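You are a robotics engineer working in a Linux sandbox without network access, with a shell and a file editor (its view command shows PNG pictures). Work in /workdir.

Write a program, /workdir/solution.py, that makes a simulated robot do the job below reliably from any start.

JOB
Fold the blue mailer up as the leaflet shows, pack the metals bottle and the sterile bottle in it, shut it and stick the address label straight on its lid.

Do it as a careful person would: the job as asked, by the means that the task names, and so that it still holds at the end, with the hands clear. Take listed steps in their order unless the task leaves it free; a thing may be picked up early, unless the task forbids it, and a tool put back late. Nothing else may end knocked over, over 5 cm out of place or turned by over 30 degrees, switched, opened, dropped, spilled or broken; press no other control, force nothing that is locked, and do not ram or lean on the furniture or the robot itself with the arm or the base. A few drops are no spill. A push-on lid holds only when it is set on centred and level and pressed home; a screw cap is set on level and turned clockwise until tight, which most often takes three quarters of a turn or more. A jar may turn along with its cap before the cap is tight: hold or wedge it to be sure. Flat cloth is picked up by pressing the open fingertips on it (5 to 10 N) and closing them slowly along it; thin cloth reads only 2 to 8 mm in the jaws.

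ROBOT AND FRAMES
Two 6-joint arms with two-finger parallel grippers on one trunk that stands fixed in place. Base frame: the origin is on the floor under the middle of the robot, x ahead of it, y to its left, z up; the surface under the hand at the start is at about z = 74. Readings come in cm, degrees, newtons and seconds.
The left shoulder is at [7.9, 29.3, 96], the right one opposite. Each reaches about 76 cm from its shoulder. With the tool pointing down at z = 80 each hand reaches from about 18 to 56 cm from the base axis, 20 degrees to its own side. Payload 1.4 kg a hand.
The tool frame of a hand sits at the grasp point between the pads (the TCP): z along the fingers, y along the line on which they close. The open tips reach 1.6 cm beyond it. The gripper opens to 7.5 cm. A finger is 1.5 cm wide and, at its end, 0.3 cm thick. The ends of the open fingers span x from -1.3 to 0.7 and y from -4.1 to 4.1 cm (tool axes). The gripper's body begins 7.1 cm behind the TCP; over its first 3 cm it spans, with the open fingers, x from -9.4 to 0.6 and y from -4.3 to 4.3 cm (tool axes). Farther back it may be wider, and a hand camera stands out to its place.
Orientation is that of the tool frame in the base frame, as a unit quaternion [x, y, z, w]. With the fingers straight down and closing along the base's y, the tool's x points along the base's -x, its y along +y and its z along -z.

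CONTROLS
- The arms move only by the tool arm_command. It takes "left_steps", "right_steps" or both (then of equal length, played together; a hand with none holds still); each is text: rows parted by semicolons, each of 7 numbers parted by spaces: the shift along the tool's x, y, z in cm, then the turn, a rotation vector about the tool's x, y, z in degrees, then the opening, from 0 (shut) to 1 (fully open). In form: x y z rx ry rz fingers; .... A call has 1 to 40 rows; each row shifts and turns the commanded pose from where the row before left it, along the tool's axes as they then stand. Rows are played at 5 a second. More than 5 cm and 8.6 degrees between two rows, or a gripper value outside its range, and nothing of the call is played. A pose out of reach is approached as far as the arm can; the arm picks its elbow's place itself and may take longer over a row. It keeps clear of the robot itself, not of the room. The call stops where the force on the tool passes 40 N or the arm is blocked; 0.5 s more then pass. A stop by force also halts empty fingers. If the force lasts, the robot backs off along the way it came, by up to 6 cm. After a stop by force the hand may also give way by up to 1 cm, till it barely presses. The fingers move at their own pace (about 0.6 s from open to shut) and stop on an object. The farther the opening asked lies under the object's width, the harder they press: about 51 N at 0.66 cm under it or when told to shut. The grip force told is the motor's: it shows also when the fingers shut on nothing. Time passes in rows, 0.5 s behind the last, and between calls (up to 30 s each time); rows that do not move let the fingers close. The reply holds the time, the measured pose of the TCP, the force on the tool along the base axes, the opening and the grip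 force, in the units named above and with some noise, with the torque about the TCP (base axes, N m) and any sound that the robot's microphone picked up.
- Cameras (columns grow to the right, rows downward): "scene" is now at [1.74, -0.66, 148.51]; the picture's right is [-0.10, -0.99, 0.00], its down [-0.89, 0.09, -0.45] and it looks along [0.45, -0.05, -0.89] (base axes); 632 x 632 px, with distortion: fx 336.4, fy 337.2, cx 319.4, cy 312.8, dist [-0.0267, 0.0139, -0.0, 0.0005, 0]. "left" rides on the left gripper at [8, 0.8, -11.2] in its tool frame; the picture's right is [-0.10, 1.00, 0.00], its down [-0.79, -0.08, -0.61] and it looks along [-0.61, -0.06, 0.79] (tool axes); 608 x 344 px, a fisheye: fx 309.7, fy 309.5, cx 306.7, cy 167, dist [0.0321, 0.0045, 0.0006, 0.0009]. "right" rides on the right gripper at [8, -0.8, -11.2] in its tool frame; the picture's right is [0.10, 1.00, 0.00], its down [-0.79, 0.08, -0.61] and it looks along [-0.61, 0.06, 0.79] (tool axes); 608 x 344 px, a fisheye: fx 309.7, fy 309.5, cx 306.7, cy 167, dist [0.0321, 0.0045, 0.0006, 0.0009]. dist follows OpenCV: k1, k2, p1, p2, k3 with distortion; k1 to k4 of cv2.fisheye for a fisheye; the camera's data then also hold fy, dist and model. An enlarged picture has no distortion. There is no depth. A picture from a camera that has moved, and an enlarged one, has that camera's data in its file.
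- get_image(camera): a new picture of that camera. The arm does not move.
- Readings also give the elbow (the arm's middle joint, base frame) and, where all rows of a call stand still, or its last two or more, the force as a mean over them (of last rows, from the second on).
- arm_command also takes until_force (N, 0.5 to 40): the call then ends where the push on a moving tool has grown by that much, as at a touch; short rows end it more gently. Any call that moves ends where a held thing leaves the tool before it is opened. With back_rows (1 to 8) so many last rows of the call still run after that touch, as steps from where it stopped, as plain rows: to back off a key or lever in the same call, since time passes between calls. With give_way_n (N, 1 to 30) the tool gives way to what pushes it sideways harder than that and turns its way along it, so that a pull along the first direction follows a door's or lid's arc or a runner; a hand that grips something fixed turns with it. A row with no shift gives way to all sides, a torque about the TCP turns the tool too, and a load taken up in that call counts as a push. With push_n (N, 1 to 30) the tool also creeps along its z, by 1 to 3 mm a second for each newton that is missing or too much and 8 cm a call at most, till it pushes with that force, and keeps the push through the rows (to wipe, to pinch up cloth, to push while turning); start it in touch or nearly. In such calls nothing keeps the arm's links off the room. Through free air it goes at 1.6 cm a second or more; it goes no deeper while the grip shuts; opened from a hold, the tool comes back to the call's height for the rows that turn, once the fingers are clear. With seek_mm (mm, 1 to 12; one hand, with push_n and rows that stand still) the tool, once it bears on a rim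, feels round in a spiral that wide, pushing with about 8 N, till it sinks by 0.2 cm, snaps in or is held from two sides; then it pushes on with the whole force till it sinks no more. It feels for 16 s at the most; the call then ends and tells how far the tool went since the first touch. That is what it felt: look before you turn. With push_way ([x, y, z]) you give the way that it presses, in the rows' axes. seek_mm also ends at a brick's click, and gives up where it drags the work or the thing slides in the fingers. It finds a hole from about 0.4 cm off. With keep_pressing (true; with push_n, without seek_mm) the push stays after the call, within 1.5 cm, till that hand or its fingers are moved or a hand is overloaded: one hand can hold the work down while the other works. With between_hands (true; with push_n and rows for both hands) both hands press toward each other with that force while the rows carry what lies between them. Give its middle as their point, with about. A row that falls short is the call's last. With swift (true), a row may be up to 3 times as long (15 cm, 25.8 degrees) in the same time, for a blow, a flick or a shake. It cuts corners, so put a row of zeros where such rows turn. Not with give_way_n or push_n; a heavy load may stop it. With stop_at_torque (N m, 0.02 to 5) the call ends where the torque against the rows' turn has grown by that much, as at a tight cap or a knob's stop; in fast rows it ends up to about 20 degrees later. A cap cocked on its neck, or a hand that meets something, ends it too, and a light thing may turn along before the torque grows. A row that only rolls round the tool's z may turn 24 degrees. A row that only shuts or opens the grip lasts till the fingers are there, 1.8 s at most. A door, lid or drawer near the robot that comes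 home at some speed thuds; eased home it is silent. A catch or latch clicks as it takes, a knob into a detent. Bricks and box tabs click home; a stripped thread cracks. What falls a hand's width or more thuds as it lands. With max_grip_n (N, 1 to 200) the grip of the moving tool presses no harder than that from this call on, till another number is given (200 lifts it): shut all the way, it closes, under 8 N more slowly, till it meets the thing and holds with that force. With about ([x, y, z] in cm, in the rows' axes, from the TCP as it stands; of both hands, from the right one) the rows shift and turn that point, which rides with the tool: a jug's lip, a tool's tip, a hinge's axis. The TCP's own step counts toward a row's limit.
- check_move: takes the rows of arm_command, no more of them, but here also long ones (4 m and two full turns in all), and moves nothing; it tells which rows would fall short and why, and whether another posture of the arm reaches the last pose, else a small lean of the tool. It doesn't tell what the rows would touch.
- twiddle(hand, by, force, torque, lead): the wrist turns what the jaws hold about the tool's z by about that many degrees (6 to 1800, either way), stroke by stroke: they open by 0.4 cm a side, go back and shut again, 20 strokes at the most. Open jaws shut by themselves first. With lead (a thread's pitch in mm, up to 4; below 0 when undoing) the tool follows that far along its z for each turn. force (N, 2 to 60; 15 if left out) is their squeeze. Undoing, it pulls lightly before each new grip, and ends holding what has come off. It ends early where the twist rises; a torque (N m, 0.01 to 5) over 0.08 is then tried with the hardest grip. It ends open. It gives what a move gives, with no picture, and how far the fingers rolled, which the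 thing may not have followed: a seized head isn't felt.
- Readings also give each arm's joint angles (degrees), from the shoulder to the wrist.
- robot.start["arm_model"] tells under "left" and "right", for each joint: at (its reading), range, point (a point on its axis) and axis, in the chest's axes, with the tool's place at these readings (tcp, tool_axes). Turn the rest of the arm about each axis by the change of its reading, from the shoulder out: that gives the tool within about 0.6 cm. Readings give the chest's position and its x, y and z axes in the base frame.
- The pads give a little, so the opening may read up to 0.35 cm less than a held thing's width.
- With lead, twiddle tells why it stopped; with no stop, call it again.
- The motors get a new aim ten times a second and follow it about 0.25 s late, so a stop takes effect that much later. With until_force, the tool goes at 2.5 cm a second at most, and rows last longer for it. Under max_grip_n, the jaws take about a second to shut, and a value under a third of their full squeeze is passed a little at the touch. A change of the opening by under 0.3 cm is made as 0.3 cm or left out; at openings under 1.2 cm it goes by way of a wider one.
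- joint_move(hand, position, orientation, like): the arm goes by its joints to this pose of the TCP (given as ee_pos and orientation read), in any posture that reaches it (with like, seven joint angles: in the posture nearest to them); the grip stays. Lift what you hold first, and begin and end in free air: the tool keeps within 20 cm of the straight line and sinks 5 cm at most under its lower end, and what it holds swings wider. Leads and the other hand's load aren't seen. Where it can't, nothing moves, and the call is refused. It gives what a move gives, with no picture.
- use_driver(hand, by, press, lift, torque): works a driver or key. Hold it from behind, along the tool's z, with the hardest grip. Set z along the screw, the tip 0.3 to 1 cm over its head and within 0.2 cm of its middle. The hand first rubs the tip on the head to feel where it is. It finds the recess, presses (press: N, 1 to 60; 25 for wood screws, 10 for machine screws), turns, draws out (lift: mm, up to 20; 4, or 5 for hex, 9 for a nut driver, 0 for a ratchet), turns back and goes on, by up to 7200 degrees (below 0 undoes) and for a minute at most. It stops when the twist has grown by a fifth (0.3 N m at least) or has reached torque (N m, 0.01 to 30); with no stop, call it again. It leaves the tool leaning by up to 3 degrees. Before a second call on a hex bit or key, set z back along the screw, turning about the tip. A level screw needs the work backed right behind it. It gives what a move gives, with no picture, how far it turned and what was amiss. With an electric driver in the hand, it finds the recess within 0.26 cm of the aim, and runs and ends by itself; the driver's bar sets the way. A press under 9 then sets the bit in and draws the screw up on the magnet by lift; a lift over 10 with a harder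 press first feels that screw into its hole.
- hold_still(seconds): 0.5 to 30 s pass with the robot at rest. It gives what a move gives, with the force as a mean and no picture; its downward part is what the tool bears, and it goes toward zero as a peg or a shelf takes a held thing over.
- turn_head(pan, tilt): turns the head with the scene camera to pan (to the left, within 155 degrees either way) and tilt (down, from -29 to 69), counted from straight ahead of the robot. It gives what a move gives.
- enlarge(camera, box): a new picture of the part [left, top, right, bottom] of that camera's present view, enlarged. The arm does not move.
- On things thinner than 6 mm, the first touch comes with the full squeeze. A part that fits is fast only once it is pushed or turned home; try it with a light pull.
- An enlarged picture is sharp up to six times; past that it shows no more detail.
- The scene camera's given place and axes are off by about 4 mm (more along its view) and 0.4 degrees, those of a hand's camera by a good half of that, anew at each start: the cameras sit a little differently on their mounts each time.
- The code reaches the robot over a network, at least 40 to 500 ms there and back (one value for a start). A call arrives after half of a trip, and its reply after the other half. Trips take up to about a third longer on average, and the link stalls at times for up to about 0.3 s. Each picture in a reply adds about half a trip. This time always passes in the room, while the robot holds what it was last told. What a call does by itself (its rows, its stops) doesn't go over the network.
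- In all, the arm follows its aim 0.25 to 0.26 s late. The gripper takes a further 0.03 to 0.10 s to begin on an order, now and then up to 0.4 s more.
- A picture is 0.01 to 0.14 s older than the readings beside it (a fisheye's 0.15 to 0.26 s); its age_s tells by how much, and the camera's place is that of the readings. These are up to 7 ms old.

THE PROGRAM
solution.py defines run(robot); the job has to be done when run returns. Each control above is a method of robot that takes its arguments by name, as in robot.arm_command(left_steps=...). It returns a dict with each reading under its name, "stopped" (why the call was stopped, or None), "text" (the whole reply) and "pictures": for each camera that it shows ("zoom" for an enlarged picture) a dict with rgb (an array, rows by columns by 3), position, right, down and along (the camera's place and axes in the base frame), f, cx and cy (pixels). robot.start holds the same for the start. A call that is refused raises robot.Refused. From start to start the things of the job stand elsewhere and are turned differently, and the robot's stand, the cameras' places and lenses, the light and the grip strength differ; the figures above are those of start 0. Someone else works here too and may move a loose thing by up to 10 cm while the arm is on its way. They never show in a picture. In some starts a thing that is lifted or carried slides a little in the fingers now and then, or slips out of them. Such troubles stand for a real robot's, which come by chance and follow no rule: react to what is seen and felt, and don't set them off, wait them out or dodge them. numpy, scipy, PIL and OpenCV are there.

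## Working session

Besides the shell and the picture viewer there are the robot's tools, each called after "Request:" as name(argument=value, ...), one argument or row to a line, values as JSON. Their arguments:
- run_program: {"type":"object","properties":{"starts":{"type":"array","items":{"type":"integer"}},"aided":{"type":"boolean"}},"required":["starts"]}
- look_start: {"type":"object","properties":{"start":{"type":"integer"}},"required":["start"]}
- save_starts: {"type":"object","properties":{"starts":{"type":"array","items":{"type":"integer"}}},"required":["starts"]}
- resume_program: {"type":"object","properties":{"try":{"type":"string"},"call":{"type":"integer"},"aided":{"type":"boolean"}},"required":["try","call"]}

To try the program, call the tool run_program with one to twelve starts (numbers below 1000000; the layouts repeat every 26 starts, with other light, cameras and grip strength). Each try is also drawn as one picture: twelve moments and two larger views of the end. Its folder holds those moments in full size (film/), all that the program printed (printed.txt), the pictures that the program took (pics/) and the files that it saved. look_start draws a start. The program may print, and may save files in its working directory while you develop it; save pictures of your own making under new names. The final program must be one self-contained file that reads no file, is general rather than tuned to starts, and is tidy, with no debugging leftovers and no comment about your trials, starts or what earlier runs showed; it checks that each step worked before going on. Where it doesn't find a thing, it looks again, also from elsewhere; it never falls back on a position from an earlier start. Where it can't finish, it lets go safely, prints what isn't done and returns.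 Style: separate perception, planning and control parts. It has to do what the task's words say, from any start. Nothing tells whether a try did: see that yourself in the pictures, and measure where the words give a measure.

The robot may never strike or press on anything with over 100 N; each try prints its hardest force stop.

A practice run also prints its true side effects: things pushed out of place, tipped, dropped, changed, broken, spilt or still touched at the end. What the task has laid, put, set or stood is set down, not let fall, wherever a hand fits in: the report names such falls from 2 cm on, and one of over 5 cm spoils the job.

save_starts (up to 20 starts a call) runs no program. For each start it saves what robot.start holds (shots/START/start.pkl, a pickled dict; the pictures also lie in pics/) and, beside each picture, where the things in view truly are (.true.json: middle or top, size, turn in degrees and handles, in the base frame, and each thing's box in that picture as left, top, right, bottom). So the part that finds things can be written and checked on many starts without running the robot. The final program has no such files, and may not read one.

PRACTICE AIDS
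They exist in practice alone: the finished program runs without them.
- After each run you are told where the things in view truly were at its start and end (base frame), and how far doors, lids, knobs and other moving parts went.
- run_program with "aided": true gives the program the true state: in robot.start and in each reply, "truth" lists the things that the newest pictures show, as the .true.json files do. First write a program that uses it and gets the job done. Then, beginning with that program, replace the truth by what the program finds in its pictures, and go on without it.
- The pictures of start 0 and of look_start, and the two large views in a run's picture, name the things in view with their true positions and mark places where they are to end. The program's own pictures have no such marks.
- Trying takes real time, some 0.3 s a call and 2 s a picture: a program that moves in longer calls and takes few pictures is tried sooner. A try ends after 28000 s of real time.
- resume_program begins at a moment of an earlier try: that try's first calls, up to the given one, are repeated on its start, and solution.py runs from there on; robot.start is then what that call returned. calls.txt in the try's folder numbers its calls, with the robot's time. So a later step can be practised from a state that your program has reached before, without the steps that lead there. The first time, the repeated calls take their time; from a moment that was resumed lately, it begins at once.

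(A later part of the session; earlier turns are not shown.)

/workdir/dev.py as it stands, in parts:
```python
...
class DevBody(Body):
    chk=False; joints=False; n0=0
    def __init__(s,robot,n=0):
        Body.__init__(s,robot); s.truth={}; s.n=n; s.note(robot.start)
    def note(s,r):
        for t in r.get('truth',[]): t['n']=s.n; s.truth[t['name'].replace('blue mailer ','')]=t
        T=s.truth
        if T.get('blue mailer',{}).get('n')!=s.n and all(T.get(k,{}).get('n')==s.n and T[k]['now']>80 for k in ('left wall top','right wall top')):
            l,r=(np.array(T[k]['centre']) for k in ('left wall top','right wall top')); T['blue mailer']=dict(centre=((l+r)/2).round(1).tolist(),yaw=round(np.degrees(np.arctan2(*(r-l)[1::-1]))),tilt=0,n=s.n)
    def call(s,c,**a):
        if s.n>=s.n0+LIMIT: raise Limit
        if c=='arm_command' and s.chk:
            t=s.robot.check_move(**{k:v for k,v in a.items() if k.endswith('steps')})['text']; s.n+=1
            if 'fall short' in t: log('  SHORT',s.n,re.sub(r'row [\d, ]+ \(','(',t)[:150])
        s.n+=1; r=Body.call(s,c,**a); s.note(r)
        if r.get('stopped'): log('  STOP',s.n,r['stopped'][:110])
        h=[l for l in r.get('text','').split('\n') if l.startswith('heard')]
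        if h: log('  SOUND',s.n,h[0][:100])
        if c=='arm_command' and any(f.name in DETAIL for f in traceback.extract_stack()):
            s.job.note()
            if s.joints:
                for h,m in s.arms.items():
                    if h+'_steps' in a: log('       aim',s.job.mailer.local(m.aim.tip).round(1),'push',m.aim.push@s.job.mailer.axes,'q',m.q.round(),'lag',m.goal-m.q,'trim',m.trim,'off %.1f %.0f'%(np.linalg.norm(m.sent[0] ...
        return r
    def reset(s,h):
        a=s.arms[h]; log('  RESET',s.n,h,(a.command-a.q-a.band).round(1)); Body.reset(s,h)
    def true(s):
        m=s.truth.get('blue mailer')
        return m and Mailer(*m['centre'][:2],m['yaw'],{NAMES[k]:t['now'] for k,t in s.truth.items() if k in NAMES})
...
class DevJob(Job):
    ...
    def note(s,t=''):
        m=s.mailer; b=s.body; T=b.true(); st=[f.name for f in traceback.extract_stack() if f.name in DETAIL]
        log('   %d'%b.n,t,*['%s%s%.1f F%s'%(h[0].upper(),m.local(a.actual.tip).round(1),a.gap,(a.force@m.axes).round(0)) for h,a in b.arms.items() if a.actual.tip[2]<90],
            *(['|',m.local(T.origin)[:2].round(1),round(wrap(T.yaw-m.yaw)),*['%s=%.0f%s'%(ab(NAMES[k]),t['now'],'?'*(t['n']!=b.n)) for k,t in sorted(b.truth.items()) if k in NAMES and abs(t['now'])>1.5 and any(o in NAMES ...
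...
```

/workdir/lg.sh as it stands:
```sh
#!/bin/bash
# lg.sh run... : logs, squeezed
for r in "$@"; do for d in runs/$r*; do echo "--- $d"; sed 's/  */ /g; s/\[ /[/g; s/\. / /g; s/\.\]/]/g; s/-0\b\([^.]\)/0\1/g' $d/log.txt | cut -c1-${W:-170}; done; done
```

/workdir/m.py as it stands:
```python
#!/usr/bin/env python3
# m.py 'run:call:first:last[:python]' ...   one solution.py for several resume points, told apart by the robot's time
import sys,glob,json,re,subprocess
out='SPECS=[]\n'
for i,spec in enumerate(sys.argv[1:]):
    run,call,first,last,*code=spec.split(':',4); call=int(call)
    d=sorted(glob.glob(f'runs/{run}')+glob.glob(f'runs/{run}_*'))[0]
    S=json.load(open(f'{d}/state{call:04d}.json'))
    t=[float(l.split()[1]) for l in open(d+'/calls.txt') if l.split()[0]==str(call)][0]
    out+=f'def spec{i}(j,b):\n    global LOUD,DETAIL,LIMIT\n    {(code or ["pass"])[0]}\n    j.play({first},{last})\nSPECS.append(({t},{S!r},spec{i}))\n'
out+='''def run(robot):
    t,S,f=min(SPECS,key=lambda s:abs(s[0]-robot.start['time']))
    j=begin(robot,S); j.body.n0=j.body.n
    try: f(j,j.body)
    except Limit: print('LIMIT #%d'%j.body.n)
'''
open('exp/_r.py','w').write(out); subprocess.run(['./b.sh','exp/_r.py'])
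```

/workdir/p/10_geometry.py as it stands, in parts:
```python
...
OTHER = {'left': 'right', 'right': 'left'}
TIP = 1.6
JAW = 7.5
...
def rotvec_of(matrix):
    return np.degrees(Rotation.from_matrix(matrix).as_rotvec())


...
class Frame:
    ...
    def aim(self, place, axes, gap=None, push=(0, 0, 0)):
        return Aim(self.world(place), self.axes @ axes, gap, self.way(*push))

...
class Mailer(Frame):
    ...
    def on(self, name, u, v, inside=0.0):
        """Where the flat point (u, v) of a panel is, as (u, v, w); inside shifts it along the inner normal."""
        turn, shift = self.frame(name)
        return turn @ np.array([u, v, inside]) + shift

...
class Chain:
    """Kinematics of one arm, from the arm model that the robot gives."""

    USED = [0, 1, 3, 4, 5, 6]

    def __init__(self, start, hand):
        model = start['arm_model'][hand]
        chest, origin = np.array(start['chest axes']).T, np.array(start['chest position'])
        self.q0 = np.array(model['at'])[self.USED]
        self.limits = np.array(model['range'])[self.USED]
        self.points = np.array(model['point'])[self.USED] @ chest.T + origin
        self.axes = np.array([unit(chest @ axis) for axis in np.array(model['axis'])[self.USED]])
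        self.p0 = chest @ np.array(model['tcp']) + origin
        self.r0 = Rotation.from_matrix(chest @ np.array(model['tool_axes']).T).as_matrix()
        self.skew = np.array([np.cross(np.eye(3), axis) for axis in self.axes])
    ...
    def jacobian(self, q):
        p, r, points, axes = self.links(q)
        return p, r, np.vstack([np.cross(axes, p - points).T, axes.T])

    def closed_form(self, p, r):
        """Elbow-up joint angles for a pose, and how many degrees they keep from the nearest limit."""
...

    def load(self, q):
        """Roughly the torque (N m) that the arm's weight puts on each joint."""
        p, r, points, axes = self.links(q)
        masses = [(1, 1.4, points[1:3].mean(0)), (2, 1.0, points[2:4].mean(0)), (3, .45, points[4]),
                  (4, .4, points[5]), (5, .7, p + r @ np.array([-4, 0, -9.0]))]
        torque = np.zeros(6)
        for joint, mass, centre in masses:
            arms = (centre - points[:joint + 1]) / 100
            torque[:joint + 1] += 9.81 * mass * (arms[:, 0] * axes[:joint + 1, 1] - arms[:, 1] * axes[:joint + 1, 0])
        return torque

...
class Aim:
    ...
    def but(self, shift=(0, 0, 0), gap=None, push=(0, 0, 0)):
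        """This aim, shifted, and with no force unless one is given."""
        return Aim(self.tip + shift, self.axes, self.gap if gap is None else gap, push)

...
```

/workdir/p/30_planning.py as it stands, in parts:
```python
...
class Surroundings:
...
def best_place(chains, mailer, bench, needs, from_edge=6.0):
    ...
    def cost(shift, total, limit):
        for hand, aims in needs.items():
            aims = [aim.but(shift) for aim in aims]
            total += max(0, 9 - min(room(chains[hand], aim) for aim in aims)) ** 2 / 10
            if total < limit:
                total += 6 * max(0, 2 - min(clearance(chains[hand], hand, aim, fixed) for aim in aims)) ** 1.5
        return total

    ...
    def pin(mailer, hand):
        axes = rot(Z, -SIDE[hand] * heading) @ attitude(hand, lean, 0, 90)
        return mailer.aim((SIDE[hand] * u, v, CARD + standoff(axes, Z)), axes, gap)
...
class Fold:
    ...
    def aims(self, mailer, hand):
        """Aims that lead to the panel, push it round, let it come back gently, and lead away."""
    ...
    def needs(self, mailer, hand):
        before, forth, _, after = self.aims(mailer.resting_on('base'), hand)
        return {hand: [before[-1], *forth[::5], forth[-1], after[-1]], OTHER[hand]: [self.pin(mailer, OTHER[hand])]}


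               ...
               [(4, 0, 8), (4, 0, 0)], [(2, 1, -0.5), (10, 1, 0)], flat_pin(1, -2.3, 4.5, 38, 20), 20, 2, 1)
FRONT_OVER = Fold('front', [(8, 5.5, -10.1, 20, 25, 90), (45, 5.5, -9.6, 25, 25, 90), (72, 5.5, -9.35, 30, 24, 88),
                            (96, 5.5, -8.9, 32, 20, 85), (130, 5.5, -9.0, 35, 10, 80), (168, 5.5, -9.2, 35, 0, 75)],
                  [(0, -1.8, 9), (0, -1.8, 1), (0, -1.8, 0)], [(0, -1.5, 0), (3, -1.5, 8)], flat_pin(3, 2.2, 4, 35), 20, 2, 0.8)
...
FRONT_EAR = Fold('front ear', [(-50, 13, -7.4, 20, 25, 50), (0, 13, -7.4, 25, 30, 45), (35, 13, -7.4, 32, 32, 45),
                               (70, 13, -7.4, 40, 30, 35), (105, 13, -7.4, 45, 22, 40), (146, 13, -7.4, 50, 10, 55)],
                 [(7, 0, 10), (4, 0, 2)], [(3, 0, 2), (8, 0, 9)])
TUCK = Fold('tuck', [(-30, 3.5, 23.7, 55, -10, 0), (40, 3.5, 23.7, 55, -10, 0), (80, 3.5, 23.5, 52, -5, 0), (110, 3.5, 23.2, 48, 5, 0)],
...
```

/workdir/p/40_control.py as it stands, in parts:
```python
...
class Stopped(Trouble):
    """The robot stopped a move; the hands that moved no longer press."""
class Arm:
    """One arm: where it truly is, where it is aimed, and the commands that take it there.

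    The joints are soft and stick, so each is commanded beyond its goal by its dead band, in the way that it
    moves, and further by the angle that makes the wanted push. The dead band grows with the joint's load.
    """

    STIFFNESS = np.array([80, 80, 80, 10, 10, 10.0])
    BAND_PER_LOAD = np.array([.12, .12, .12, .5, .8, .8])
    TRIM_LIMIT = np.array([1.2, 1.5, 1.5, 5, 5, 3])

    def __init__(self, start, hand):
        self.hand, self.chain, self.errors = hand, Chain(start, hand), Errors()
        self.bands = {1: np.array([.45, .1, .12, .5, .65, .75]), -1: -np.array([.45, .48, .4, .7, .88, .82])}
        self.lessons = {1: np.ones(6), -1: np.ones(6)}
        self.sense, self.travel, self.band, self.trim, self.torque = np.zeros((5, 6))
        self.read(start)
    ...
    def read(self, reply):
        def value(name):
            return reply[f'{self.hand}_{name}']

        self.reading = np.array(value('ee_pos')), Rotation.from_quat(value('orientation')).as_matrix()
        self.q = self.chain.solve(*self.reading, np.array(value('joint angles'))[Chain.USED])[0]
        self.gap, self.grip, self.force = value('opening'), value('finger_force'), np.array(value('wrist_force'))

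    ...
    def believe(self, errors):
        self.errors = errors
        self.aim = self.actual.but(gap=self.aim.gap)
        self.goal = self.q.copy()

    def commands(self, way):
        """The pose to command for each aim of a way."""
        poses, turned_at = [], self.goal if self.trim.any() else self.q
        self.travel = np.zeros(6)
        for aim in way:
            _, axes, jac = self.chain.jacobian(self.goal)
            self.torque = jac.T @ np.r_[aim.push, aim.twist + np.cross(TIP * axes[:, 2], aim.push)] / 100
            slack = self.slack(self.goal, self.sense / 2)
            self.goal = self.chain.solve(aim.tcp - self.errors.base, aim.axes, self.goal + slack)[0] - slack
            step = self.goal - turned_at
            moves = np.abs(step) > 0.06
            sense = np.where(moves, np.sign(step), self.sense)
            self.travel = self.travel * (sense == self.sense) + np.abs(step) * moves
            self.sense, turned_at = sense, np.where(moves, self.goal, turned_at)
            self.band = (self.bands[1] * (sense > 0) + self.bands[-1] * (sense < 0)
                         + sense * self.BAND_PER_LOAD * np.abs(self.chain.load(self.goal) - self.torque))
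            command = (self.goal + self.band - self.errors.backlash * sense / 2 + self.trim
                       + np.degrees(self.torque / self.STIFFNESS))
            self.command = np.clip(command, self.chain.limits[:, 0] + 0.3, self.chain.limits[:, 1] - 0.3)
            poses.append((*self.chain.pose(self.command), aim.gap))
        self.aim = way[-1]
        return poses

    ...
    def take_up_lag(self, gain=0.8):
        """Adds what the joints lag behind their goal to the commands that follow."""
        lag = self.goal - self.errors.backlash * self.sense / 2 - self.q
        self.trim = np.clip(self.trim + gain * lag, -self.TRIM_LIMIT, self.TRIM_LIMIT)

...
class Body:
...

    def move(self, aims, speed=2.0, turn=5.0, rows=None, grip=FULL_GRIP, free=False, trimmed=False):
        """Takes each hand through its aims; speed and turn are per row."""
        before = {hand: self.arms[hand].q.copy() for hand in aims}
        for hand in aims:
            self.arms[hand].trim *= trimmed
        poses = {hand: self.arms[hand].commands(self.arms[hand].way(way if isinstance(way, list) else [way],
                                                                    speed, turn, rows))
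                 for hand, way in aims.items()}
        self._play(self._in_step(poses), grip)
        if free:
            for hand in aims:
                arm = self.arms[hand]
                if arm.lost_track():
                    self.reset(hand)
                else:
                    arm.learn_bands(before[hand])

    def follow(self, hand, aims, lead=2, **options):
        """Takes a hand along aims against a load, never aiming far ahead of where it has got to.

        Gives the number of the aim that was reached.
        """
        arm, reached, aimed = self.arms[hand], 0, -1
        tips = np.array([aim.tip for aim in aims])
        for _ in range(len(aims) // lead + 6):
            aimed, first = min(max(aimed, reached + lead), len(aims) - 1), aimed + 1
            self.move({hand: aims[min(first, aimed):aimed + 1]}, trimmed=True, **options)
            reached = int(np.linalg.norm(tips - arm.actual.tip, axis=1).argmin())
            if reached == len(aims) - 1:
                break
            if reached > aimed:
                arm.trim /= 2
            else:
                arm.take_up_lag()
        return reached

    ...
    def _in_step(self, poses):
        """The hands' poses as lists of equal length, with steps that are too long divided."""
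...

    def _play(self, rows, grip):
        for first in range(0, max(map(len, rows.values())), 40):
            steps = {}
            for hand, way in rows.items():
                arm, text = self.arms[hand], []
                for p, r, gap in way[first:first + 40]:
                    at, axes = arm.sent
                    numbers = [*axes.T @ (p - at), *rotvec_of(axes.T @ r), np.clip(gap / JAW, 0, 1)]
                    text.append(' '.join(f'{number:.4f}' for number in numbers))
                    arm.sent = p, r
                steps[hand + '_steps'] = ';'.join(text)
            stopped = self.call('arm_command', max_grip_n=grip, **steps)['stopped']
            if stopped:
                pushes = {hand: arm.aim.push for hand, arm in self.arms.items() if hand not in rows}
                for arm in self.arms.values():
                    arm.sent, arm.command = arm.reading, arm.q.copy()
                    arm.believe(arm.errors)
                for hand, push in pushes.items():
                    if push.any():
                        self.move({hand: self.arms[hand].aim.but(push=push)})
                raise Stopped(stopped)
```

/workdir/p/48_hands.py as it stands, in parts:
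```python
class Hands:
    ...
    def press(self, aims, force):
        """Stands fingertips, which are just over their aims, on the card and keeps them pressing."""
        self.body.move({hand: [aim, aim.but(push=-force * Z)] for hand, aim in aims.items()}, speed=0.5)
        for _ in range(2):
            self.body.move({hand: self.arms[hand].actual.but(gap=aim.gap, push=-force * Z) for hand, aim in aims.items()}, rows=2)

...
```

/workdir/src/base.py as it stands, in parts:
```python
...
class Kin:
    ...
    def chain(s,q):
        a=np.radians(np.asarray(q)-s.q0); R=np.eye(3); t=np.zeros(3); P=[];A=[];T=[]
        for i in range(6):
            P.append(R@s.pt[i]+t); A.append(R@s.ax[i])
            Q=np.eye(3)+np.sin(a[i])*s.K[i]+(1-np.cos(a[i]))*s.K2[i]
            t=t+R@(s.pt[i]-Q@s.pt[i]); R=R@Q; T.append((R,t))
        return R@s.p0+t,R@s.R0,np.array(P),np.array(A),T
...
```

```bash
cd /workdir && python3 - <<'EOF'
import re
def sub(f,a,b,n=1):
    s=open(f).read(); assert s.count(a)>=1,(f,a); open(f,'w').write(s.replace(a,b) if n==0 else s.replace(a,b,n))
open('ed.py','w').write('''def sub(f,a,b,n=1):
    f={'g':'p/10_geometry.py','v':'p/20_perception.py','p':'p/30_planning.py','c':'p/40_control.py','s':'p/45_scene.py','h':'p/48_hands.py','j':'p/50_job.py','d':'dev.py'}.get(f,f)
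    s=open(f).read(); assert s.count(a)==n or (n==0 and a in s),(f,s.count(a),a); open(f,'w').write(s.replace(a,b))
''')
exec(open('ed.py').read())
sub('c','''            if reached > aimed:
                arm.trim /= 2
            else:
                arm.take_up_lag()
''','''            if reached > aimed + 2:
                arm.trim *= 0
            else:
                arm.take_up_lag()
''')
sub('c','''            aimed, first = min(max(aimed, reached + lead), len(aims) - 1), aimed + 1
''','''            aimed, first = min(max(aimed, reached + lead), len(aims) - 1), max(aimed, reached - 1) + 1
''')
s=open('p/40_control.py').read()
i=s.index('    def _play(')
s=s[:i]+'''    def _play(self, poses, grip, holding):
        """Plays the poses. The robot also stops where mere card slips out of the jaws; from there the move goes on."""
        while any(poses.values()):
            rows, steps = self._in_step(poses), {}
            for hand, way in rows.items():
                arm, text = self.arms[hand], []
                for p, r, gap in way[:40]:
                    at, axes = arm.sent
                    numbers = [*axes.T @ (p - at), *rotvec_of(axes.T @ r), np.clip(gap / JAW, 0, 1)]
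                    text.append(' '.join(f'{number:.4f}' for number in numbers))
                    arm.sent = p, r
                steps[hand + '_steps'] = ';'.join(text)
            stopped, played = self.call('arm_command', max_grip_n=grip, **steps)['stopped'], 40
            if stopped and (holding or 'left the tool' not in stopped):
                self._take_stop(rows)
                raise Stopped(stopped)
            if stopped:
                played = min(int(stopped.split()[3]), len(way) - 1)
                rows |= {hand: [(*arm.sent, arm.aim.gap)] * len(way) for hand, arm in self.arms.items() if hand not in rows}
                for arm in self.arms.values():
                    arm.sent = arm.reading
            poses = {hand: way[played:] for hand, way in rows.items()}

    def _take_stop(self, moved):
        """After a stop both arms are aimed where they are; a hand that held the work down presses again."""
        pushes = {hand: arm.aim.push for hand, arm in self.arms.items() if hand not in moved}
        for arm in self.arms.values():
            arm.sent, arm.command = arm.reading, arm.q.copy()
            arm.believe(arm.errors)
        for hand, push in pushes.items():
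            if push.any():
                self.move({hand: self.arms[hand].aim.but(push=push)})
'''
open('p/40_control.py','w').write(s)
sub('c','self._play(self._in_step(poses), grip)','self._play(poses, grip, holding)')
sub('c','free=False, trimmed=False):','free=False, trimmed=False, holding=False):')
sub('c','''    STIFFNESS = np.array([80, 80, 80, 10, 10, 10.0])
''','')
sub('c','self.torque / self.STIFFNESS','self.torque / Chain.STIFFNESS')
sub('g','''    USED = [0, 1, 3, 4, 5, 6]
''','''    USED = [0, 1, 3, 4, 5, 6]
    STIFFNESS = np.array([80, 80, 80, 10, 10, 10.0])
    MOST_LEAD = 11.5
''')
sub('g','''    def load(self, q):
''','''    def most_press(self, aim):
        """The hardest press at an aim; for more the command would lead so far that the arm counts as blocked."""
        _, axes, jac = self.jacobian(self.closed_form(aim.tcp, aim.axes)[0])
        torque = jac.T @ np.r_[Z, np.cross(TIP * axes[:, 2], Z)] / 100
        return self.MOST_LEAD / np.linalg.norm(jac[:3] @ (torque / self.STIFFNESS))

    def load(self, q):
''')
sub('h','''        self.body.move({hand: [aim, aim.but(push=-force * Z)] for hand, aim in aims.items()}, speed=0.5)
''','''        force = min(force, *(self.arms[hand].chain.most_press(aim) for hand, aim in aims.items()))
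        self.body.move({hand: [aim, aim.but(push=-force * Z)] for hand, aim in aims.items()}, speed=0.5)
''')
sub('p','''            if total < limit:
''','''            total += sum(max(0, -aim.push[2] - chains[hand].most_press(aim)) for aim in aims if aim.push[2] < -15)
            if total < limit:
''')
sub('p','''            aims = [aim.but(shift) for aim in aims]
''','''            aims = [aim.but(shift, push=aim.push) for aim in aims]
''')
sub('p','OTHER[hand]: [self.pin(mailer, OTHER[hand])]}','''
                OTHER[hand]: [self.pin(mailer, OTHER[hand]).but(push=-self.force * Z)]}''')
sub('p','after[-1]], \n','after[-1]],\n')
sub('p','''(72, 5.5, -9.35, 30, 24, 88),
                            (96, 5.5, -8.9, 32, 20, 85), (130, 5.5, -9.0, 35, 10, 80), (168, 5.5, -9.2, 35, 0, 75)],''','''(72, 5.5, -9.2, 30, 24, 88),
                            (96, 5.5, -8.5, 32, 18, 85), (130, 5.5, -8.5, 35, 5, 80), (164, 5.5, -8.9, 35, 0, 75)],''')
sub('p','''(146, 13, -7.4, 50, 10, 55)],
                 [(7, 0, 10), (4, 0, 2)]''','''(146, 13, -7.4, 50, 10, 55)],
                 [(0, -3, 10), (-0.5, -2.2, 0.5)]''')
sub('d','''            s.job.note()
''','''            s.job.note()
            for k in s.snap:
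                if k in r['pictures']: cv2.imwrite('snap%04d_%s.png'%(s.n,k),r['pictures'][k]['rgb'][:,:,::-1])
''')
sub('d','joints=False;','joints=False; snap=(); split=0;')
sub('d','''        if c=='arm_command' and s.chk:''','''        if c=='arm_command' and s.split and any(f.name in DETAIL for f in traceback.extract_stack()):
            R={k:v.split(';') for k,v in a.items() if k.endswith('steps')}; n=len(next(iter(R.values())))
            if n>s.split+2:
                r=s.call(c,**(a|{k:';'.join(v[:s.split]) for k,v in R.items()}))
                if r['stopped']: return r
                r=s.call(c,**(a|{k:';'.join(v[s.split:]) for k,v in R.items()}))
                if r['stopped']: w=r['stopped'].split(); w[3]=str(int(w[3])+s.split); r['stopped']=' '.join(w)
                return r
        if c=='arm_command' and s.chk:''')
EOF
cat > snaps.py <<'EOF'
import sys,glob,cv2,numpy as np
# snaps.py run cam cols width [from to [step]]
run=sorted(glob.glob(f'runs/{sys.argv[1]}*'))[0]; cams,cols,w=sys.argv[2].split(','),int(sys.argv[3]),int(sys.argv[4])
lo,hi,st=(list(map(int,sys.argv[5:]))+[0,9999,1][len(sys.argv)-5:])
fs=[f for f in sorted(glob.glob(run+'/snap*.png')) if any(c in f.split('/')[-1] for c in cams) and lo<=int(f.split('/')[-1][4:8])<=hi and (int(f.split('/')[-1][4:8])-lo)%st==0]
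ims=[]
for f in fs:
    im=cv2.imread(f)
    if 'scene' in f: im=im[170:400,160:480]
    im=cv2.resize(im,(w,w*344//608),interpolation=cv2.INTER_AREA); im=(255*(im/255.)**0.6).astype(np.uint8); cv2.putText(im,f.split('/')[-1][4:-4],(3,16),0,0.5,(0,255,255),1); ims.append(im)
ims+=[0*ims[0]]*(-len(ims)%cols); cv2.imwrite('v/s.png',np.vstack([np.hstack(ims[i:i+cols]) for i in range(0,len(ims),cols)])); print(len(fs))
EOF
./m.py "086_start4:423:5:5:DETAIL=('raise_side','lock_side'); j.on=('left outer','left top','left inner','left front ear','left back ear'); b.snap=('left','right'); b.split=5; LIMIT=60; j.prise=lambda *a:0" "086_start7:344:4:4:DETAIL=('push_round','pin'); j.on=('back','right front','front wall','lid'); b.snap=('left','right','scene'); LIMIT=24; j.fold_ears=lambda:j.fold_ears_of('right')"
```

```text
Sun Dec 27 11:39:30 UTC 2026
```

Request:
resume_program(
  try="086_start4",
  call=423,
  aided=true,
)

```text
start 4: the program ran to its end; ended at 1005 s after 59 calls; force stops 1, the hardest at 50 N; side effects: none; picture: runs/093_start4/film.png
truly, at the start (base frame, cm): blue mailer middle [49.1, -1.5, 74.1], turned -63.0 degrees; metals bottle middle [40.4, 31.6, 75.7], turned -50.0 degrees; blue mailer inside top [49.5, -1.3, 74.2], turned -63.0 degrees; sterile bottle middle [60.6, 31.9, 75.7], turned -68.0 degrees; address label middle [36.5, -35.7, 81.5], turned -75.0 degrees; blue mailer left front ear middle [37.0, 5.4, 74.1], turned to -0.0 degrees (shut 90.0, open 0.0); blue mailer left inner wall middle [41.1, 14.1, 74.1], turned to 0.0 degrees (shut 90.0, open 0.0); blue mailer left wall top middle [42.3, 11.7, 74.1], turned to -0.0 degrees (shut 90.0, open 0.0); blue mailer left outer wall middle [43.6, 9.3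, 74.1], turned to 0.0 degrees (shut 90.0, open 0.0); blue mailer left back ear middle [50.6, 12.4, 74.1], turned to 0.0 degrees (shut 90.0, open 0.0); blue mailer front wall middle [42.2, -5.0, 74.1], turned to 0.0 degrees (shut 90.0, open 0.0); blue mailer right front ear middle [47.6, -15.3, 74.1], turned to -0.0 degrees (shut 90.0, open 0.0); blue mailer back wall middle [56.1, 2.1, 74.1], turned to 0.0 degrees (shut 90.0, open 0.0); blue mailer left lid wing middle [58.2, 15.1, 74.1], turned to 0.0 degrees (shut 90.0, open 0.0); label feeder middle [40.6, -34.6, 77.7], turned -75.0 degrees; blue mailer right outer wall middle [54.6, -12.2, 74.1], turned to -0.0 degrees (shut 90.0, open 0.0)
truly, at the end (base frame, cm): blue mailer middle [52.9, 8.9, 79.1], turned -5.0 degrees; metals bottle middle [34.0, 52.5, 75.7], turned -60.0 degrees; blue mailer inside top [52.9, 9.2, 78.7], turned -5.0 degrees; sterile bottle middle [45.3, 51.9, 75.7], turned -89.0 degrees; address label middle [36.5, -35.7, 81.5], turned -75.0 degrees; label feeder middle [40.6, -34.6, 77.7], turned -75.0 degrees; blue mailer left inner wall middle [43.5, 15.9, 81.3], turned to 63.5 degrees (shut 90.0, open 0.0); blue mailer left wall top middle [41.5, 14.4, 80.7], turned to 12.6 degrees (shut 90.0, open 0.0); blue mailer left lid wing middle [43.4, 22.0, 74.6], turned to 16.6 degrees (shut 90.0, open 0.0); blue mailer left front ear middle [43.5, 11.1, 83.2], turned to 85.7 degrees (shut 90.0, open 0.0); blue mailer left outer wall middle [42.4, 12.0, 79.9], turned to 65.0 degrees (shut 90.0, open 0.0); blue mailer left back ear middle [43.7, 13.9, 76.4], turned to 84.6 degrees (shut 90.0, open 0.0); blue mailer tuck flap middle [54.5, 28.3, 74.1], turned to -0.6 degrees (shut 90.0, open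 0.0); blue mailer lid middle [53.9, 20.9, 74.1], turned to 0.1 degrees (shut 90.0, open 0.0); blue mailer front wall middle [52.9, 9.3, 85.3], turned to 80.2 degrees (shut 90.0, open 0.0)
truly, parts that move: blue mailer left front ear turns from 90 (shut) to 0 (open) degrees: -0 at the start, -49 to 155.2 on the way, 85.7 at the end; blue mailer left inner wall turns from 90 (shut) to 0 (open) degrees: 0 at the start, 0 to 110.8 on the way, 63.5 at the end; blue mailer left wall top turns from 90 (shut) to 0 (open) degrees: -0 at the start, -1.2 to 27.7 on the way, 12.6 at the end; blue mailer left outer wall turns from 90 (shut) to 0 (open) degrees: 0 at the start, -0.1 to 116.2 on the way, 65 at the end; blue mailer left back ear turns from 90 (shut) to 0 (open) degrees: 0 at the start, -4.7 to 146.8 on the way, 84.6 at the end; blue mailer front wall turns from 90 (shut) to 0 (open) degrees: 0 at the start, 0 to 92.1 on the way, 80.2 at the end; blue mailer right front ear turns from 90 (shut) to 0 (open) degrees: -0 at the start, -45.3 to 159.3 on the way, 81.8 at the end; blue mailer back wall turns from 90 (shut) to 0 (open) degrees: 0 at the start, 0 to 87.9 on the way, 70 at the end
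GAVE UP 5 rolling the side walls #482 the mailer does not look as it should
```

Request:
resume_program(
  try="086_start7",
  call=344,
  aided=true,
)

```text
start 7: the program ran to its end; ended at 832 s after 28 calls; force stops 1, the hardest at 44 N; side effects: kit mailer is still touched; kit mailer right front ear is still touched; picture: runs/094_start7/film.png
truly, at the start (base frame, cm): blue mailer middle [38.0, 18.2, 74.1], turned -117.0 degrees; metals bottle middle [38.1, 41.3, 75.7], turned 1.0 degrees; blue mailer inside top [38.4, 18.0, 74.2], turned -117.0 degrees; sterile bottle middle [58.5, 34.8, 75.7], turned -59.0 degrees; address label middle [61.0, -19.4, 81.5], turned -125.0 degrees; blue mailer right inner wall middle [30.0, 2.6, 74.1], turned to 0.0 degrees (shut 90.0, open 0.0); blue mailer left front ear middle [36.5, 32.0, 74.1], turned to -0.0 degrees (shut 90.0, open 0.0); blue mailer right wall top middle [31.2, 5.0, 74.1], turned to 0.0 degrees (shut 90.0, open 0.0); blue mailer right outer wall middle [32.5, 7.4, 74.1], turned to 0.0 degrees (shut 90.0, open 0.0); blue mailer left wall top middle [44.8, 31.4, 74.1], turned to 0.0 degrees (shut 90.0, open 0.0); blue mailer right front ear middle [25.9, 11.3, 74.1], turned to -0.0 degrees (shut 90.0, open 0.0); blue mailer left inner wall middle [46.0, 33.8, 74.1], turned to 0.0 degrees (shut 90.0, open 0.0); blue mailer left outer wall middle [43.5, 28.9, 74.1], turned to 0.0 degrees (shut 90.0, open 0.0); blue mailer right back ear middle [39.5, 4.3, 74.1], turned to 0.0 degrees (shut 90.0, open 0.0); blue mailer front wall middle [31.1, 21.7, 74.1], turned to 0.0 degrees (shut 90.0, open 0.0); blue mailer left back ear middle [50.1, 25.0, 74.1], turned to 0.0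 degrees (shut 90.0, open 0.0)
truly, at the end (base frame, cm): blue mailer middle [43.1, 12.6, 74.1], turned -93.0 degrees; metals bottle middle [38.1, 41.3, 75.7], turned 1.0 degrees; blue mailer inside top [43.5, 12.6, 74.2], turned -93.0 degrees; sterile bottle middle [45.3, 51.4, 75.7], turned -90.0 degrees; address label middle [61.0, -19.4, 81.5], turned -125.0 degrees; blue mailer right front ear middle [36.2, 1.5, 76.4], turned to -25.5 degrees (shut 90.0, open 0.0); blue mailer front wall middle [37.7, 12.9, 76.6], turned to 86.6 degrees (shut 90.0, open 0.0); blue mailer left front ear middle [40.1, 23.4, 76.5], turned to 56.1 degrees (shut 90.0, open 0.0); blue mailer left outer wall middle [43.7, 24.7, 74.1], turned to 0.1 degrees (shut 90.0, open 0.0); blue mailer left back ear middle [47.5, 22.4, 77.0], turned to 73.1 degrees (shut 90.0, open 0.0); blue mailer right outer wall middle [42.5, 0.5, 74.1], turned to 0.8 degrees (shut 90.0, open 0.0); blue mailer right wall top middle [42.4, -2.2, 74.2], turned to -0.6 degrees (shut 90.0, open 0.0); blue mailer back wall middle [49.1, 12.3, 76.5], turned to 73.7 degrees (shut 90.0, open 0.0); blue mailer right inner wall middle [42.3, -4.9, 74.2], turned to 0.4 degrees (shut 90.0, open 0.0); blue mailer left wall top middle [43.8, 27.4, 74.1], turned to 0.4 degrees (shut 90.0, open 0.0); blue mailer right back ear middle [46.5, 2.5, 77.0], turned to 74.5 degrees (shut 90.0, open 0.0)
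truly, parts that move: blue mailer right inner wall turns from 90 (shut) to 0 (open) degrees: 0 at the start, -0.1 to 1.5 on the way, 0.4 at the end; blue mailer left front ear turns from 90 (shut) to 0 (open) degrees: -0 at the start, -75.1 to 155.1 on the way, 56.1 at the end; blue mailer right wall top turns from 90 (shut) to 0 (open) degrees: 0 at the start, -1.3 to 0 on the way, -0.6 at the end; blue mailer right outer wall turns from 90 (shut) to 0 (open) degrees: 0 at the start, -0.2 to 3.4 on the way, 0.8 at the end; blue mailer left wall top turns from 90 (shut) to 0 (open) degrees: 0 at the start, -0.2 to 3.5 on the way, 0.4 at the end; blue mailer right front ear turns from 90 (shut) to 0 (open) degrees: -0 at the start, -75.1 to 0.1 on the way, -25.5 at the end; blue mailer left inner wall turns from 90 (shut) to 0 (open) degrees: 0 at the start, 0 to 1.3 on the way, 0.5 at the end; blue mailer left outer wall turns from 90 (shut) to 0 (open) degrees: 0 at the start, -4.1 to 0.9 on the way, 0.1 at the end
LIMIT #372
```

```bash
cd /workdir && ./lg.sh 093 094
```

```text
--- runs/093_start4
== 5 rolling the side walls
 434 L[-24.8 -4.2 12.9]3.7 F[1 0 1] R[3.8 -0.3 1.3]5.5 F[0 1 20] | [0.1 0 ] 0 LBE=74 LFE=80 LI=16?
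 435 L[-21.8 0.3 6.3]0.0 F[1 0 2] R[3.8 -0.3 1.3]5.5 F[1 0 20] | [0.1 0 ] 0 LBE=74? LFE=80? LI=16
 436 L[-21.7 0.3 1.7]0.0 F[-1 -1 3] R[3.8 -0.3 1.3]5.5 F[0 0 20] | [0.1 0 ] 0 LBE=74? LFE=80? LI=16
 437 L[-21.8 0.4 0.2]0.0 F[-2 -2 8] R[3.8 -0.3 1.3]5.5 F[0 1 19] | [0.1 0 ] 0 LBE=74? LFE=80? LI=16
 438 L[-21.6 0.2 1.3]0.0 F[-1 1 -3] R[3.8 -0.3 1.2]5.5 F[0 -1 21] | [0.1 0 ] 0 LBE=74? LFE=80 LI=16
 439 L[-21.8 0.4 0.6]0.0 F[0 -2 2] R[3.8 -0.3 1.2]5.5 F[0 0 20] | [0.1 0 ] 0 LBE=74? LFE=80? LI=16
 440 L[-19.3 0.4 1.8]0.0 F[-2 1 -3] R[3.8 -0.3 1.2]5.5 F[0 0 20] | [0.1 0 ] 0 LBE=74 LFE=80 LI=20 LO=4 LT=2
 441 L[-19.1 0.4 2.5]0.0 F[-1 2 -4] R[3.8 -0.3 1.2]5.5 F[-1 0 20] | [0.1 0 ] 0 LBE=74 LFE=80 LI=23 LO=6 LT=4
 442 L[-17.4 0.4 5.3]0.0 F[-3 4 -3] R[3.8 -0.3 1.2]5.5 F[1 0 20] | [0.1 0 ] 0 LBE=74 LFE=81 LI=31 LO=18 LT=8
 443 L[-14.6 0.4 7.5]0.0 F[-2 -1 -3] R[3.8 -0.3 1.2]5.5 F[0 0 21] | [0.1 0 ] 0 LBE=74 LFE=83 LI=35 LO=40 LT=10
 444 L[-12.6 0.5 8.2]0.0 F[-2 0 -2] R[3.8 -0.3 1.2]5.5 F[-1 1 21] | [0.1 0 ] 0 LBE=78 LFE=85 LI=34 LO=55 LT=10
 445 L[-14.1 0.6 6.5]4.7 F[0 1 2] R[3.8 -0.3 1.2]5.5 F[0 0 20] | [0.1 0 ] 0 LBE=80 LFE=86 LI=29 LO=60 LT=7
 446 L[-15.1 0.6 5.5]7.5 F[1 -1 2] R[3.8 -0.3 1.2]5.5 F[0 0 20] | [0.1 0 ] 0 LBE=81 LFE=86 LI=28 LO=61 LT=7
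 447 L[-11.9 0 6 ]7.5 F[-1 0 2] R[3.8 -0.3 1.2]5.5 F[-1 0 20] | [0.1 0 ] 0 LBE=86 LFE=88 LI=28 LO=80 LT=6
 448 L[-9 -0.4 5.8]6.0 F[-2 0 3] R[3.8 -0.3 1.2]5.5 F[0 0 19] | [0.1 0 ] 0 LBE=91 LFE=90 LI=35 LO=90 LT=11
 449 L[-7.5 -0.8 5.1]4.8 F[-3 0 -2] R[3.8 -0.3 1.2]5.5 F[0 1 20] | [0.1 0 ] 0 LBE=124 LFE=133 LI=47 LO=98 LT=20
 450 L[-7.2 -0.7 4.3]2.6 F[-1 -3 4] R[3.8 -0.3 1.2]5.5 F[-1 0 20] | [0.1 0 ] 0 LBE=142 LFE=152 LI=66 LO=114 LT=21
 451 L[-7.3 -0.5 4.3]2.2 F[-1 -4 9] R[3.8 -0.3 1.2]5.5 F[0 0 21] | [0.1 0 ] 0 LBE=143 LFE=150 LI=66 LO=115 LT=20
 452 L[-7.2 -0.6 4.3]2.2 F[4 -2 11] R[3.8 -0.3 1.2]5.5 F[0 0 20] | [0.1 0 ] 0 LBE=144 LFE=149 LI=67 LO=115 LT=20
 STOP 453 stopped in row 2 (left hand): the held thing left the tool; the commanded pose is now the measured one
 453 L[-6.9 0.3 5 ]2.0 F[0 0 2] R[3.6 0.2 1.7]5.5 F[0 -1 5] | [0.1 0 ] 0 LBE=147 LFE=147 LI=64 LO=116 LT=21
 454 L[-7.3 0.2 4.8]3.8 F[0 0 4] R[3.8 -0.5 1.2]5.5 F[-1 1 20] | [0.1 0 ] 0 LBE=133 LFE=137 LI=56 LO=111 LT=18
 455 L[-7.8 0.9 5.4]4.1 F[-1 1 3] R[3.8 -0.5 1.2]5.5 F[-1 1 21] | [0.1 0 ] 0 LBE=114 LFE=120 LI=43 LO=101 LT=12
 456 L[-8.8 1.4 4.7]3.5 F[-2 -2 4] R[3.9 -0.5 1.2]5.5 F[-1 1 21] | [0.1 0 ] 0 LBE=109 LFE=116 LI=46 LO=98 LT=14
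 457 L[-8.8 1.4 4 ]3.6 F[0 2 9] R[3.9 -0.5 1.2]5.5 F[-1 2 22] | [0.1 0 ] 0 LBE=109 LFE=114 LI=72 LO=98 LT=25
 459 L[-8.9 1.4 3.9]3.6 F[0 0 11] R[-8.5 -3.7 9.7]4.9 F[2 -1 -2] | [0.1 0 ] 0 LBE=107 LFE=111 LI=73 LO=97 LT=28
 460 L[-8.9 1.4 3.9]3.6 F[0 0 10] R[-7.9 -2.9 6 ]4.9 F[0 0 2] | [0.1 0 ] 0 LBE=107 LFE=111 LI=73 LO=96 LT=28
 461 L[-8.9 1.4 3.9]3.6 F[-1 0 10] R[-8.1 -3 4.8]3.6 F[9 -6 12] | [0.1 -0.2] -1 LBE=105 LFE=110 LI=86 LO=96 LT=23
 462 L[-9.4 1 4.3]3.5 F[0 2 -2] R[-8.6 -2.4 4.8]3.5 F[6 -5 9] | [-0.3 0.3] -2 LBE=102 LFE=106 LI=93 LO=95 LT=18
 463 L[-9.6 1.1 4.2]3.5 F[0 2 -3] R[-9 -2.3 4.6]2.7 F[8 -5 12] | [-0.4 0.1] -6 LBE=94 LFE=94 LI=102 LO=91 LT=15
 464 L[-9.7 1.1 4.3]3.5 F[0 1 -2] R[-9.2 -2.2 4.6]2.5 F[1 -3 16] | [-0.5 0.2] -6 LBE=89 LFE=90 LI=107 LO=90 LT=13
 465 L[-9.6 1.5 4 ]3.7 F[-7 -2 15] R[-9.2 -2.2 4.6]2.5 F[2 -3 15] | [-0.5 0.2] -6 LBE=90 LFE=90 LI=107 LO=90 LT=13
 466 L[-9.5 1.4 4.1]3.8 F[-5 -1 23] R[-9.2 -2.1 4.6]2.5 F[1 -3 14] | [-0.5 0.2] -6 LBE=89 LFE=90 LI=107 LO=90 LT=13
 467 L[-9.5 1.3 4.1]3.8 F[-4 1 26] R[-9.2 -2.1 4.6]2.5 F[3 -3 14] | [-0.5 0.2] -6 LBE=89 LFE=89 LI=106 LO=90 LT=14
 468 L[-9.4 1.3 4.2]3.9 F[-4 0 31] R[-9.2 -2.1 4.6]2.5 F[2 -3 14] | [-0.5 0.2] -6 LBE=89 LFE=89 LI=106 LO=90 LT=14
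 469 L[-9.7 0.6 2.7]4.0 F[-1 2 29] R[-9.2 -2 4.9]2.1 F[-2 0 -1] | [-0.5 0.2] -6 LBE=92 LFE=94 LI=111 LO=91 LT=10
 470 L[-9.7 0.7 2.7]3.9 F[-4 -1 28] R[-8.7 -7 8.9]3.6 F[-4 3 -1] | [-0.5 0.2] -6 LBE=90 LFE=89 LI=93 LO=90 LT=23
 471 L[-9.7 0.7 2.7]3.9 F[-3 0 30] R[-8.4 -7.5 9.4]3.6 F[-4 3 0] | [-0.4 0.2] -6 LBE=90 LFE=89 LI=91 LO=89 LT=24
 472 L[-14.4 0.2 1.4]3.5 F[4 5 6] R[-8.4 -7.6 9.5]3.6 F[-4 2 0] | [-4.9 8.2] 79 LBE=85 LFE=86 LI=65 LO=66 LT=13
 473 L[-17.5 -2.1 1.4]3.6 F[2 1 0] R[-8.3 -7.6 9.5]3.6 F[-5 2 -1] | [-7.4 13.7] 84 LBE=85 LFE=86 LI=64 LO=65 LT=13
 lock_side#458-473 left clicks 0
 RESET 474 left [-13.9 -19.8 11.8 -12.5 -16.3 -21.2]
 RESET 476 right [-0.2 6.7 -6.4 3.9 -1.2 -0.8]
 look#478 (51.1 14.5 -20)d[-1.8 5.6]-15 ov0.59 front=80(72) LO=65 LT=13(92) LI=64(87)
 look#482 (52.0 14.5 -6)d[-0.9 5.6]-1 ov0.67 LO=65 LI=64(10)
GAVE UP the mailer does not look as it should
--- runs/094_start7
== 4 turning the ears in
 349 L[-4.4 -4 10.4]5.5 F[-1 0 2] | [0.5 0.4] 0 back=78 LBE=73 RBE=-13? RFE=-32
 351 L[-4.5 -0.9 1.4]5.5 F[2 0 2] | [0.5 0.4] 0 back=78 LBE=73 RBE=-13? RFE=-32
 352 L[-4.5 -0.6 0.8]5.5 F[0 0 26] | [0.5 0.4] 0 back=78 LBE=73 RBE=-13? RFE=-33
 353 L[-4.5 -0.5 1.1]5.5 F[0 0 26] | [0.5 0.4] 0 back=78 LBE=73 RBE=-13? RFE=-33
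 354 L[-4.4 -0.4 1.1]5.5 F[2 0 23] | [0.5 0.4] 0 back=78 LBE=73 RBE=-13? RFE=-33
 355 L[-4.4 -0.4 1.1]5.5 F[0 1 22] R[18 10.3 11.5]0.0 F[-1 -3 -1] | [0.5 0.4] 0 back=78 LBE=73 RBE=-13 RFE=-33?
 356 L[-4.4 -0.4 1.1]5.5 F[1 1 21] R[15.4 10.2 2.6]0.0 F[1 -5 2] | [0.5 0.4] 0 back=78 LBE=73 RBE=-13 RFE=-33?
 357 L[-4.4 -0.4 1.1]5.5 F[1 1 22] R[12.3 8.4 0.7]0.0 F[-3 5 -3] | [0.5 0.4] 0 back=78 LBE=73 RBE=-13 RFE=-33?
 358 L[-4.4 -0.4 1.1]5.5 F[2 1 22] R[13.2 6.9 1.5]0.0 F[-3 6 -3] | [0.5 0.4] 0 back=78 LBE=73 RFE=-33?
 359 L[-4.4 -0.4 1.1]5.5 F[1 1 22] R[13.1 5.9 1.9]0.0 F[-1 5 -3] | [0.5 0.4] 0 back=78 LBE=73 RBE=11 RFE=-33?
 360 L[-4.4 -0.4 1.1]5.5 F[2 1 23] R[12.9 4.9 2.2]0.0 F[-1 5 -3] | [0.5 0.4] 0 back=82 LBE=73 RBE=22 RFE=-33?
 361 L[-4.4 -0.4 1.1]5.5 F[1 2 22] R[12.6 3.9 2.4]0.0 F[-1 6 -3] | [0.5 0.4] 0 back=87 LBE=73 RBE=35 RFE=-33?
 362 L[-4.4 -0.4 1.1]5.5 F[2 1 22] R[11.7 2.9 2.6]0.0 F[0 4 -4] | [0.5 0.4] 0 back=87 LBE=73 RBE=56 RFE=-33
 363 L[-4.4 -0.4 1.1]5.5 F[1 1 22] R[10.6 2.4 2.8]0.0 F[0 4 -3] | [0.5 0.4] 0 back=87 LBE=73 RBE=75 RFE=-33
 364 L[-4.4 -0.4 1.1]5.5 F[1 1 22] R[9.4 2.3 3.1]0.0 F[1 0 2] | [0.5 0.4] 0 back=87 LBE=73 RBE=94 RFE=-33
 365 L[-4.4 -0.4 1.1]5.5 F[1 1 22] R[8.1 2.6 3.1]0.0 F[1 0 2] | [0.5 0.4] 0 back=82 LBE=73 RBE=113 RFE=-33
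 366 L[-4.4 -0.4 1.2]5.5 F[2 1 22] R[7.3 3 2.6]0.0 F[0 1 2] | [0.5 0.4] 0 back=77 LBE=73 RBE=126 RFE=-33
 367 L[-4.4 -0.4 1.2]5.5 F[2 0 22] R[6.4 3.5 2.6]0.0 F[2 -2 2] | [0.5 0.4] 0 back=75 LBE=73 RBE=143 RFE=-33
 368 L[-4.4 -0.4 1.2]5.5 F[2 1 22] R[18.8 2.2 11.3]0.0 F[-1 -1 -3] | [0.5 0.4] 0 back=74 LBE=73 RBE=143? RFE=-33?
 push_round#354-368 right back ear 0.0
 369 L[-4.4 -0.4 1.2]5.5 F[2 1 22] R[11.2 -12.1 11.7]0.0 F[4 -2 -1] | [0.5 0.4] 0 back=74 LBE=73 RBE=74 RFE=-33
 370 L[-4.4 -0.4 1.2]5.5 F[1 2 22] R[10.5 -11.2 2.4]0.0 F[-1 -1 2] | [0.5 0.4] 0 back=74 LBE=73 RBE=74? RFE=-33
 371 L[-4.4 -0.4 1.2]5.5 F[1 1 21] R[12.1 -8.2 1.6]0.0 F[-3 2 -3] | [0.5 0.4] 0 back=74 LBE=73 RBE=74 RFE=-33
 372 L[-4.4 -0.4 1.2]5.5 F[0 1 22] R[12.6 -7.5 2.1]0.0 F[-3 1 -2] | [0.5 0.4] 0 back=74 LBE=73 RBE=74 RFE=-25
```

```bash
cd /workdir && sed 's/  */ /g' runs/070_start20/printed.txt | cut -c1-200 | head -40; sed -n 175,190p p_old/50_job_v1.py
```

```text
#5 (39.5 0.2 -95)d[-0.2 0. ]-0 ov0.96 front=0(84) back=0(87) LFE=84 LBE=0(84) LI=12 LW=-12 RW=14
excess 0.02749488435136982
open L[-15.1 0.6 5.7]7.5 F[ 0. -3. 2.] R[ 4.3 -0.4 1.4]5.5 F[-1. -1. 23.] #33 [39.7, 0.1, 74.1] -95.0 0 LI=20 LO=64 LT=6
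up L[-7.9 -0.7 5.3]5.1 F[-5. 3. -0.] R[ 4.3 -0.4 1.4]5.5 F[-2. -2. 22.] #35 [39.7, 0.1, 74.1] -95.0 0 LI=35 LO=90 LT=31
double L[-9.1 -0.8 3. ]1.3 F[ 2. -2. 4.] R[ 4.4 -0.4 1.4]5.5 F[-2. -2. 21.] #39 [39.8, 0.1, 74.1] -95.0 0 LI=62 LO=89 LT=100
held L[-9. 1.5 3.4]3.7 F[-2. -0. 10.] R[ 4.4 -0.4 1.4]5.5 F[-1. -0. 22.] #41 [39.8, 0.0, 74.1] -95.0 0 LI=34 LO=88 LT=92
led L[-9. 1.5 3.4]3.7 F[-1. 1. 8.] R[-8.4 -2.5 3.3]3.6 F[ 5. -2. 2.] #47 [39.8, 0.0, 74.3] -95.0 1 LI=47 LO=88 LT=93
eased L[-9.5 1.4 4.1]3.6 F[ 1. 2. -3.] R[-8.6 -2.4 3.3]3.6 F[ 5. -1. 2.] #49 [39.3, 0.3, 74.1] -98.0 0 LI=47 LO=88 LT=90
home L[-9.5 1.4 4.1]3.6 F[ 1. 1. -3.] R[-9.6 -2.5 2.6]0.8 F[ 3. -2. 2.] #53 [39.5, 0.4, 74.1] -97.0 0 LI=104 LO=90 LT=76
SOUND 55 heard: click, click
pressed 12 L[-9.2 1.7 3.6]3.7 F[-3. -0. 13.] R[-9.6 -2.5 2.6]0.8 F[ 4. -1. 1.] #55 [39.5, 0.4, 74.1] -97.0 0 LI=93 LO=90 LT=88
end#66 (39.6 -0.1 -94)d[-0.2 -0. ]-1 ov0.96 LFE=90(81) LBE=90?(81) LO=90 LT=90(18) LI=90(84) LW=-12 RW=14
        clicks = 0
        for force in (12, 20, 26, 31):
            body.move({hand: on_top.but(push=-force * Z)}, rows=4)
            clicks += body.heard('click')
            self.note(f'pressed {force}')
            if clicks >= 2:
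                break
        body.move({hand: on_top.but(push=-6 * Z), other: pinch[-1].with_gap(3.6)}, rows=5)
        body.move({other: body.arms[other].aim.but(-9 * pinch[-1].axes[:, 2])})
        body.move({hand: [on_top.but(0.3 * Z), on_top.but(out + 1.5 * Z), on_top.but(7 * out + 5 * Z)]})

    def hold_lid(self, hand):
        body = self.body
        self.travel(hand, astride_lid(self.mailer, hand, 8, 3, 6))
        body.move({hand: astride_lid(self.mailer, hand, -2.2, 3, 6)}, free=True)
        body.move({hand: astride_lid(self.mailer, hand, -2.2, 0, 0)}, rows=6)
```

```bash
cd /workdir && python3 snaps.py 093 right 3 420 446 457 2
```

```text
Traceback (most recent call last):
  File "/workdir/snaps.py", line 11, in <module>
    ims+=[0*ims[0]]*(-len(ims)%cols); cv2.imwrite('v/s.png',np.vstack([np.hstack(ims[i:i+cols]) for i in range(0,len(ims),cols)])); print(len(fs))
            ~~~^^^
IndexError: list index out of range
```

View /workdir/v/s.png

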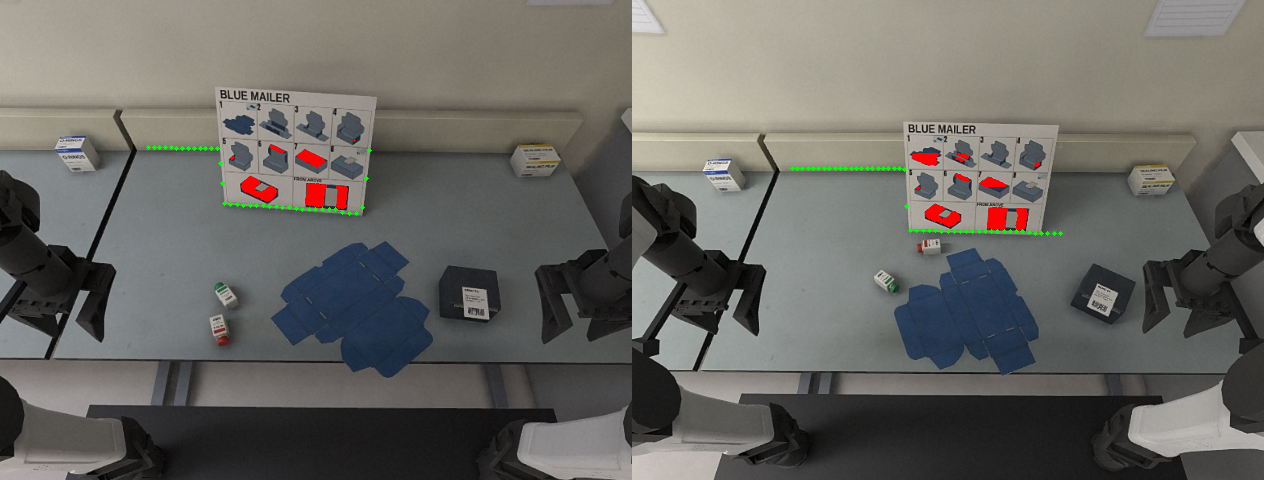

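```bash
cd /workdir && ls runs/093_start4 | head -20 | tr '\n' ' '; ls runs/094_start7 | grep snap | head -8| tr '\n' ' '; ls runs/093_start4 | grep -c snap
```

```text
calls.txt film film.png log.txt look0478.pkl look0482.pkl pics printed.txt solution.py state0478.json state0482.json 0
```

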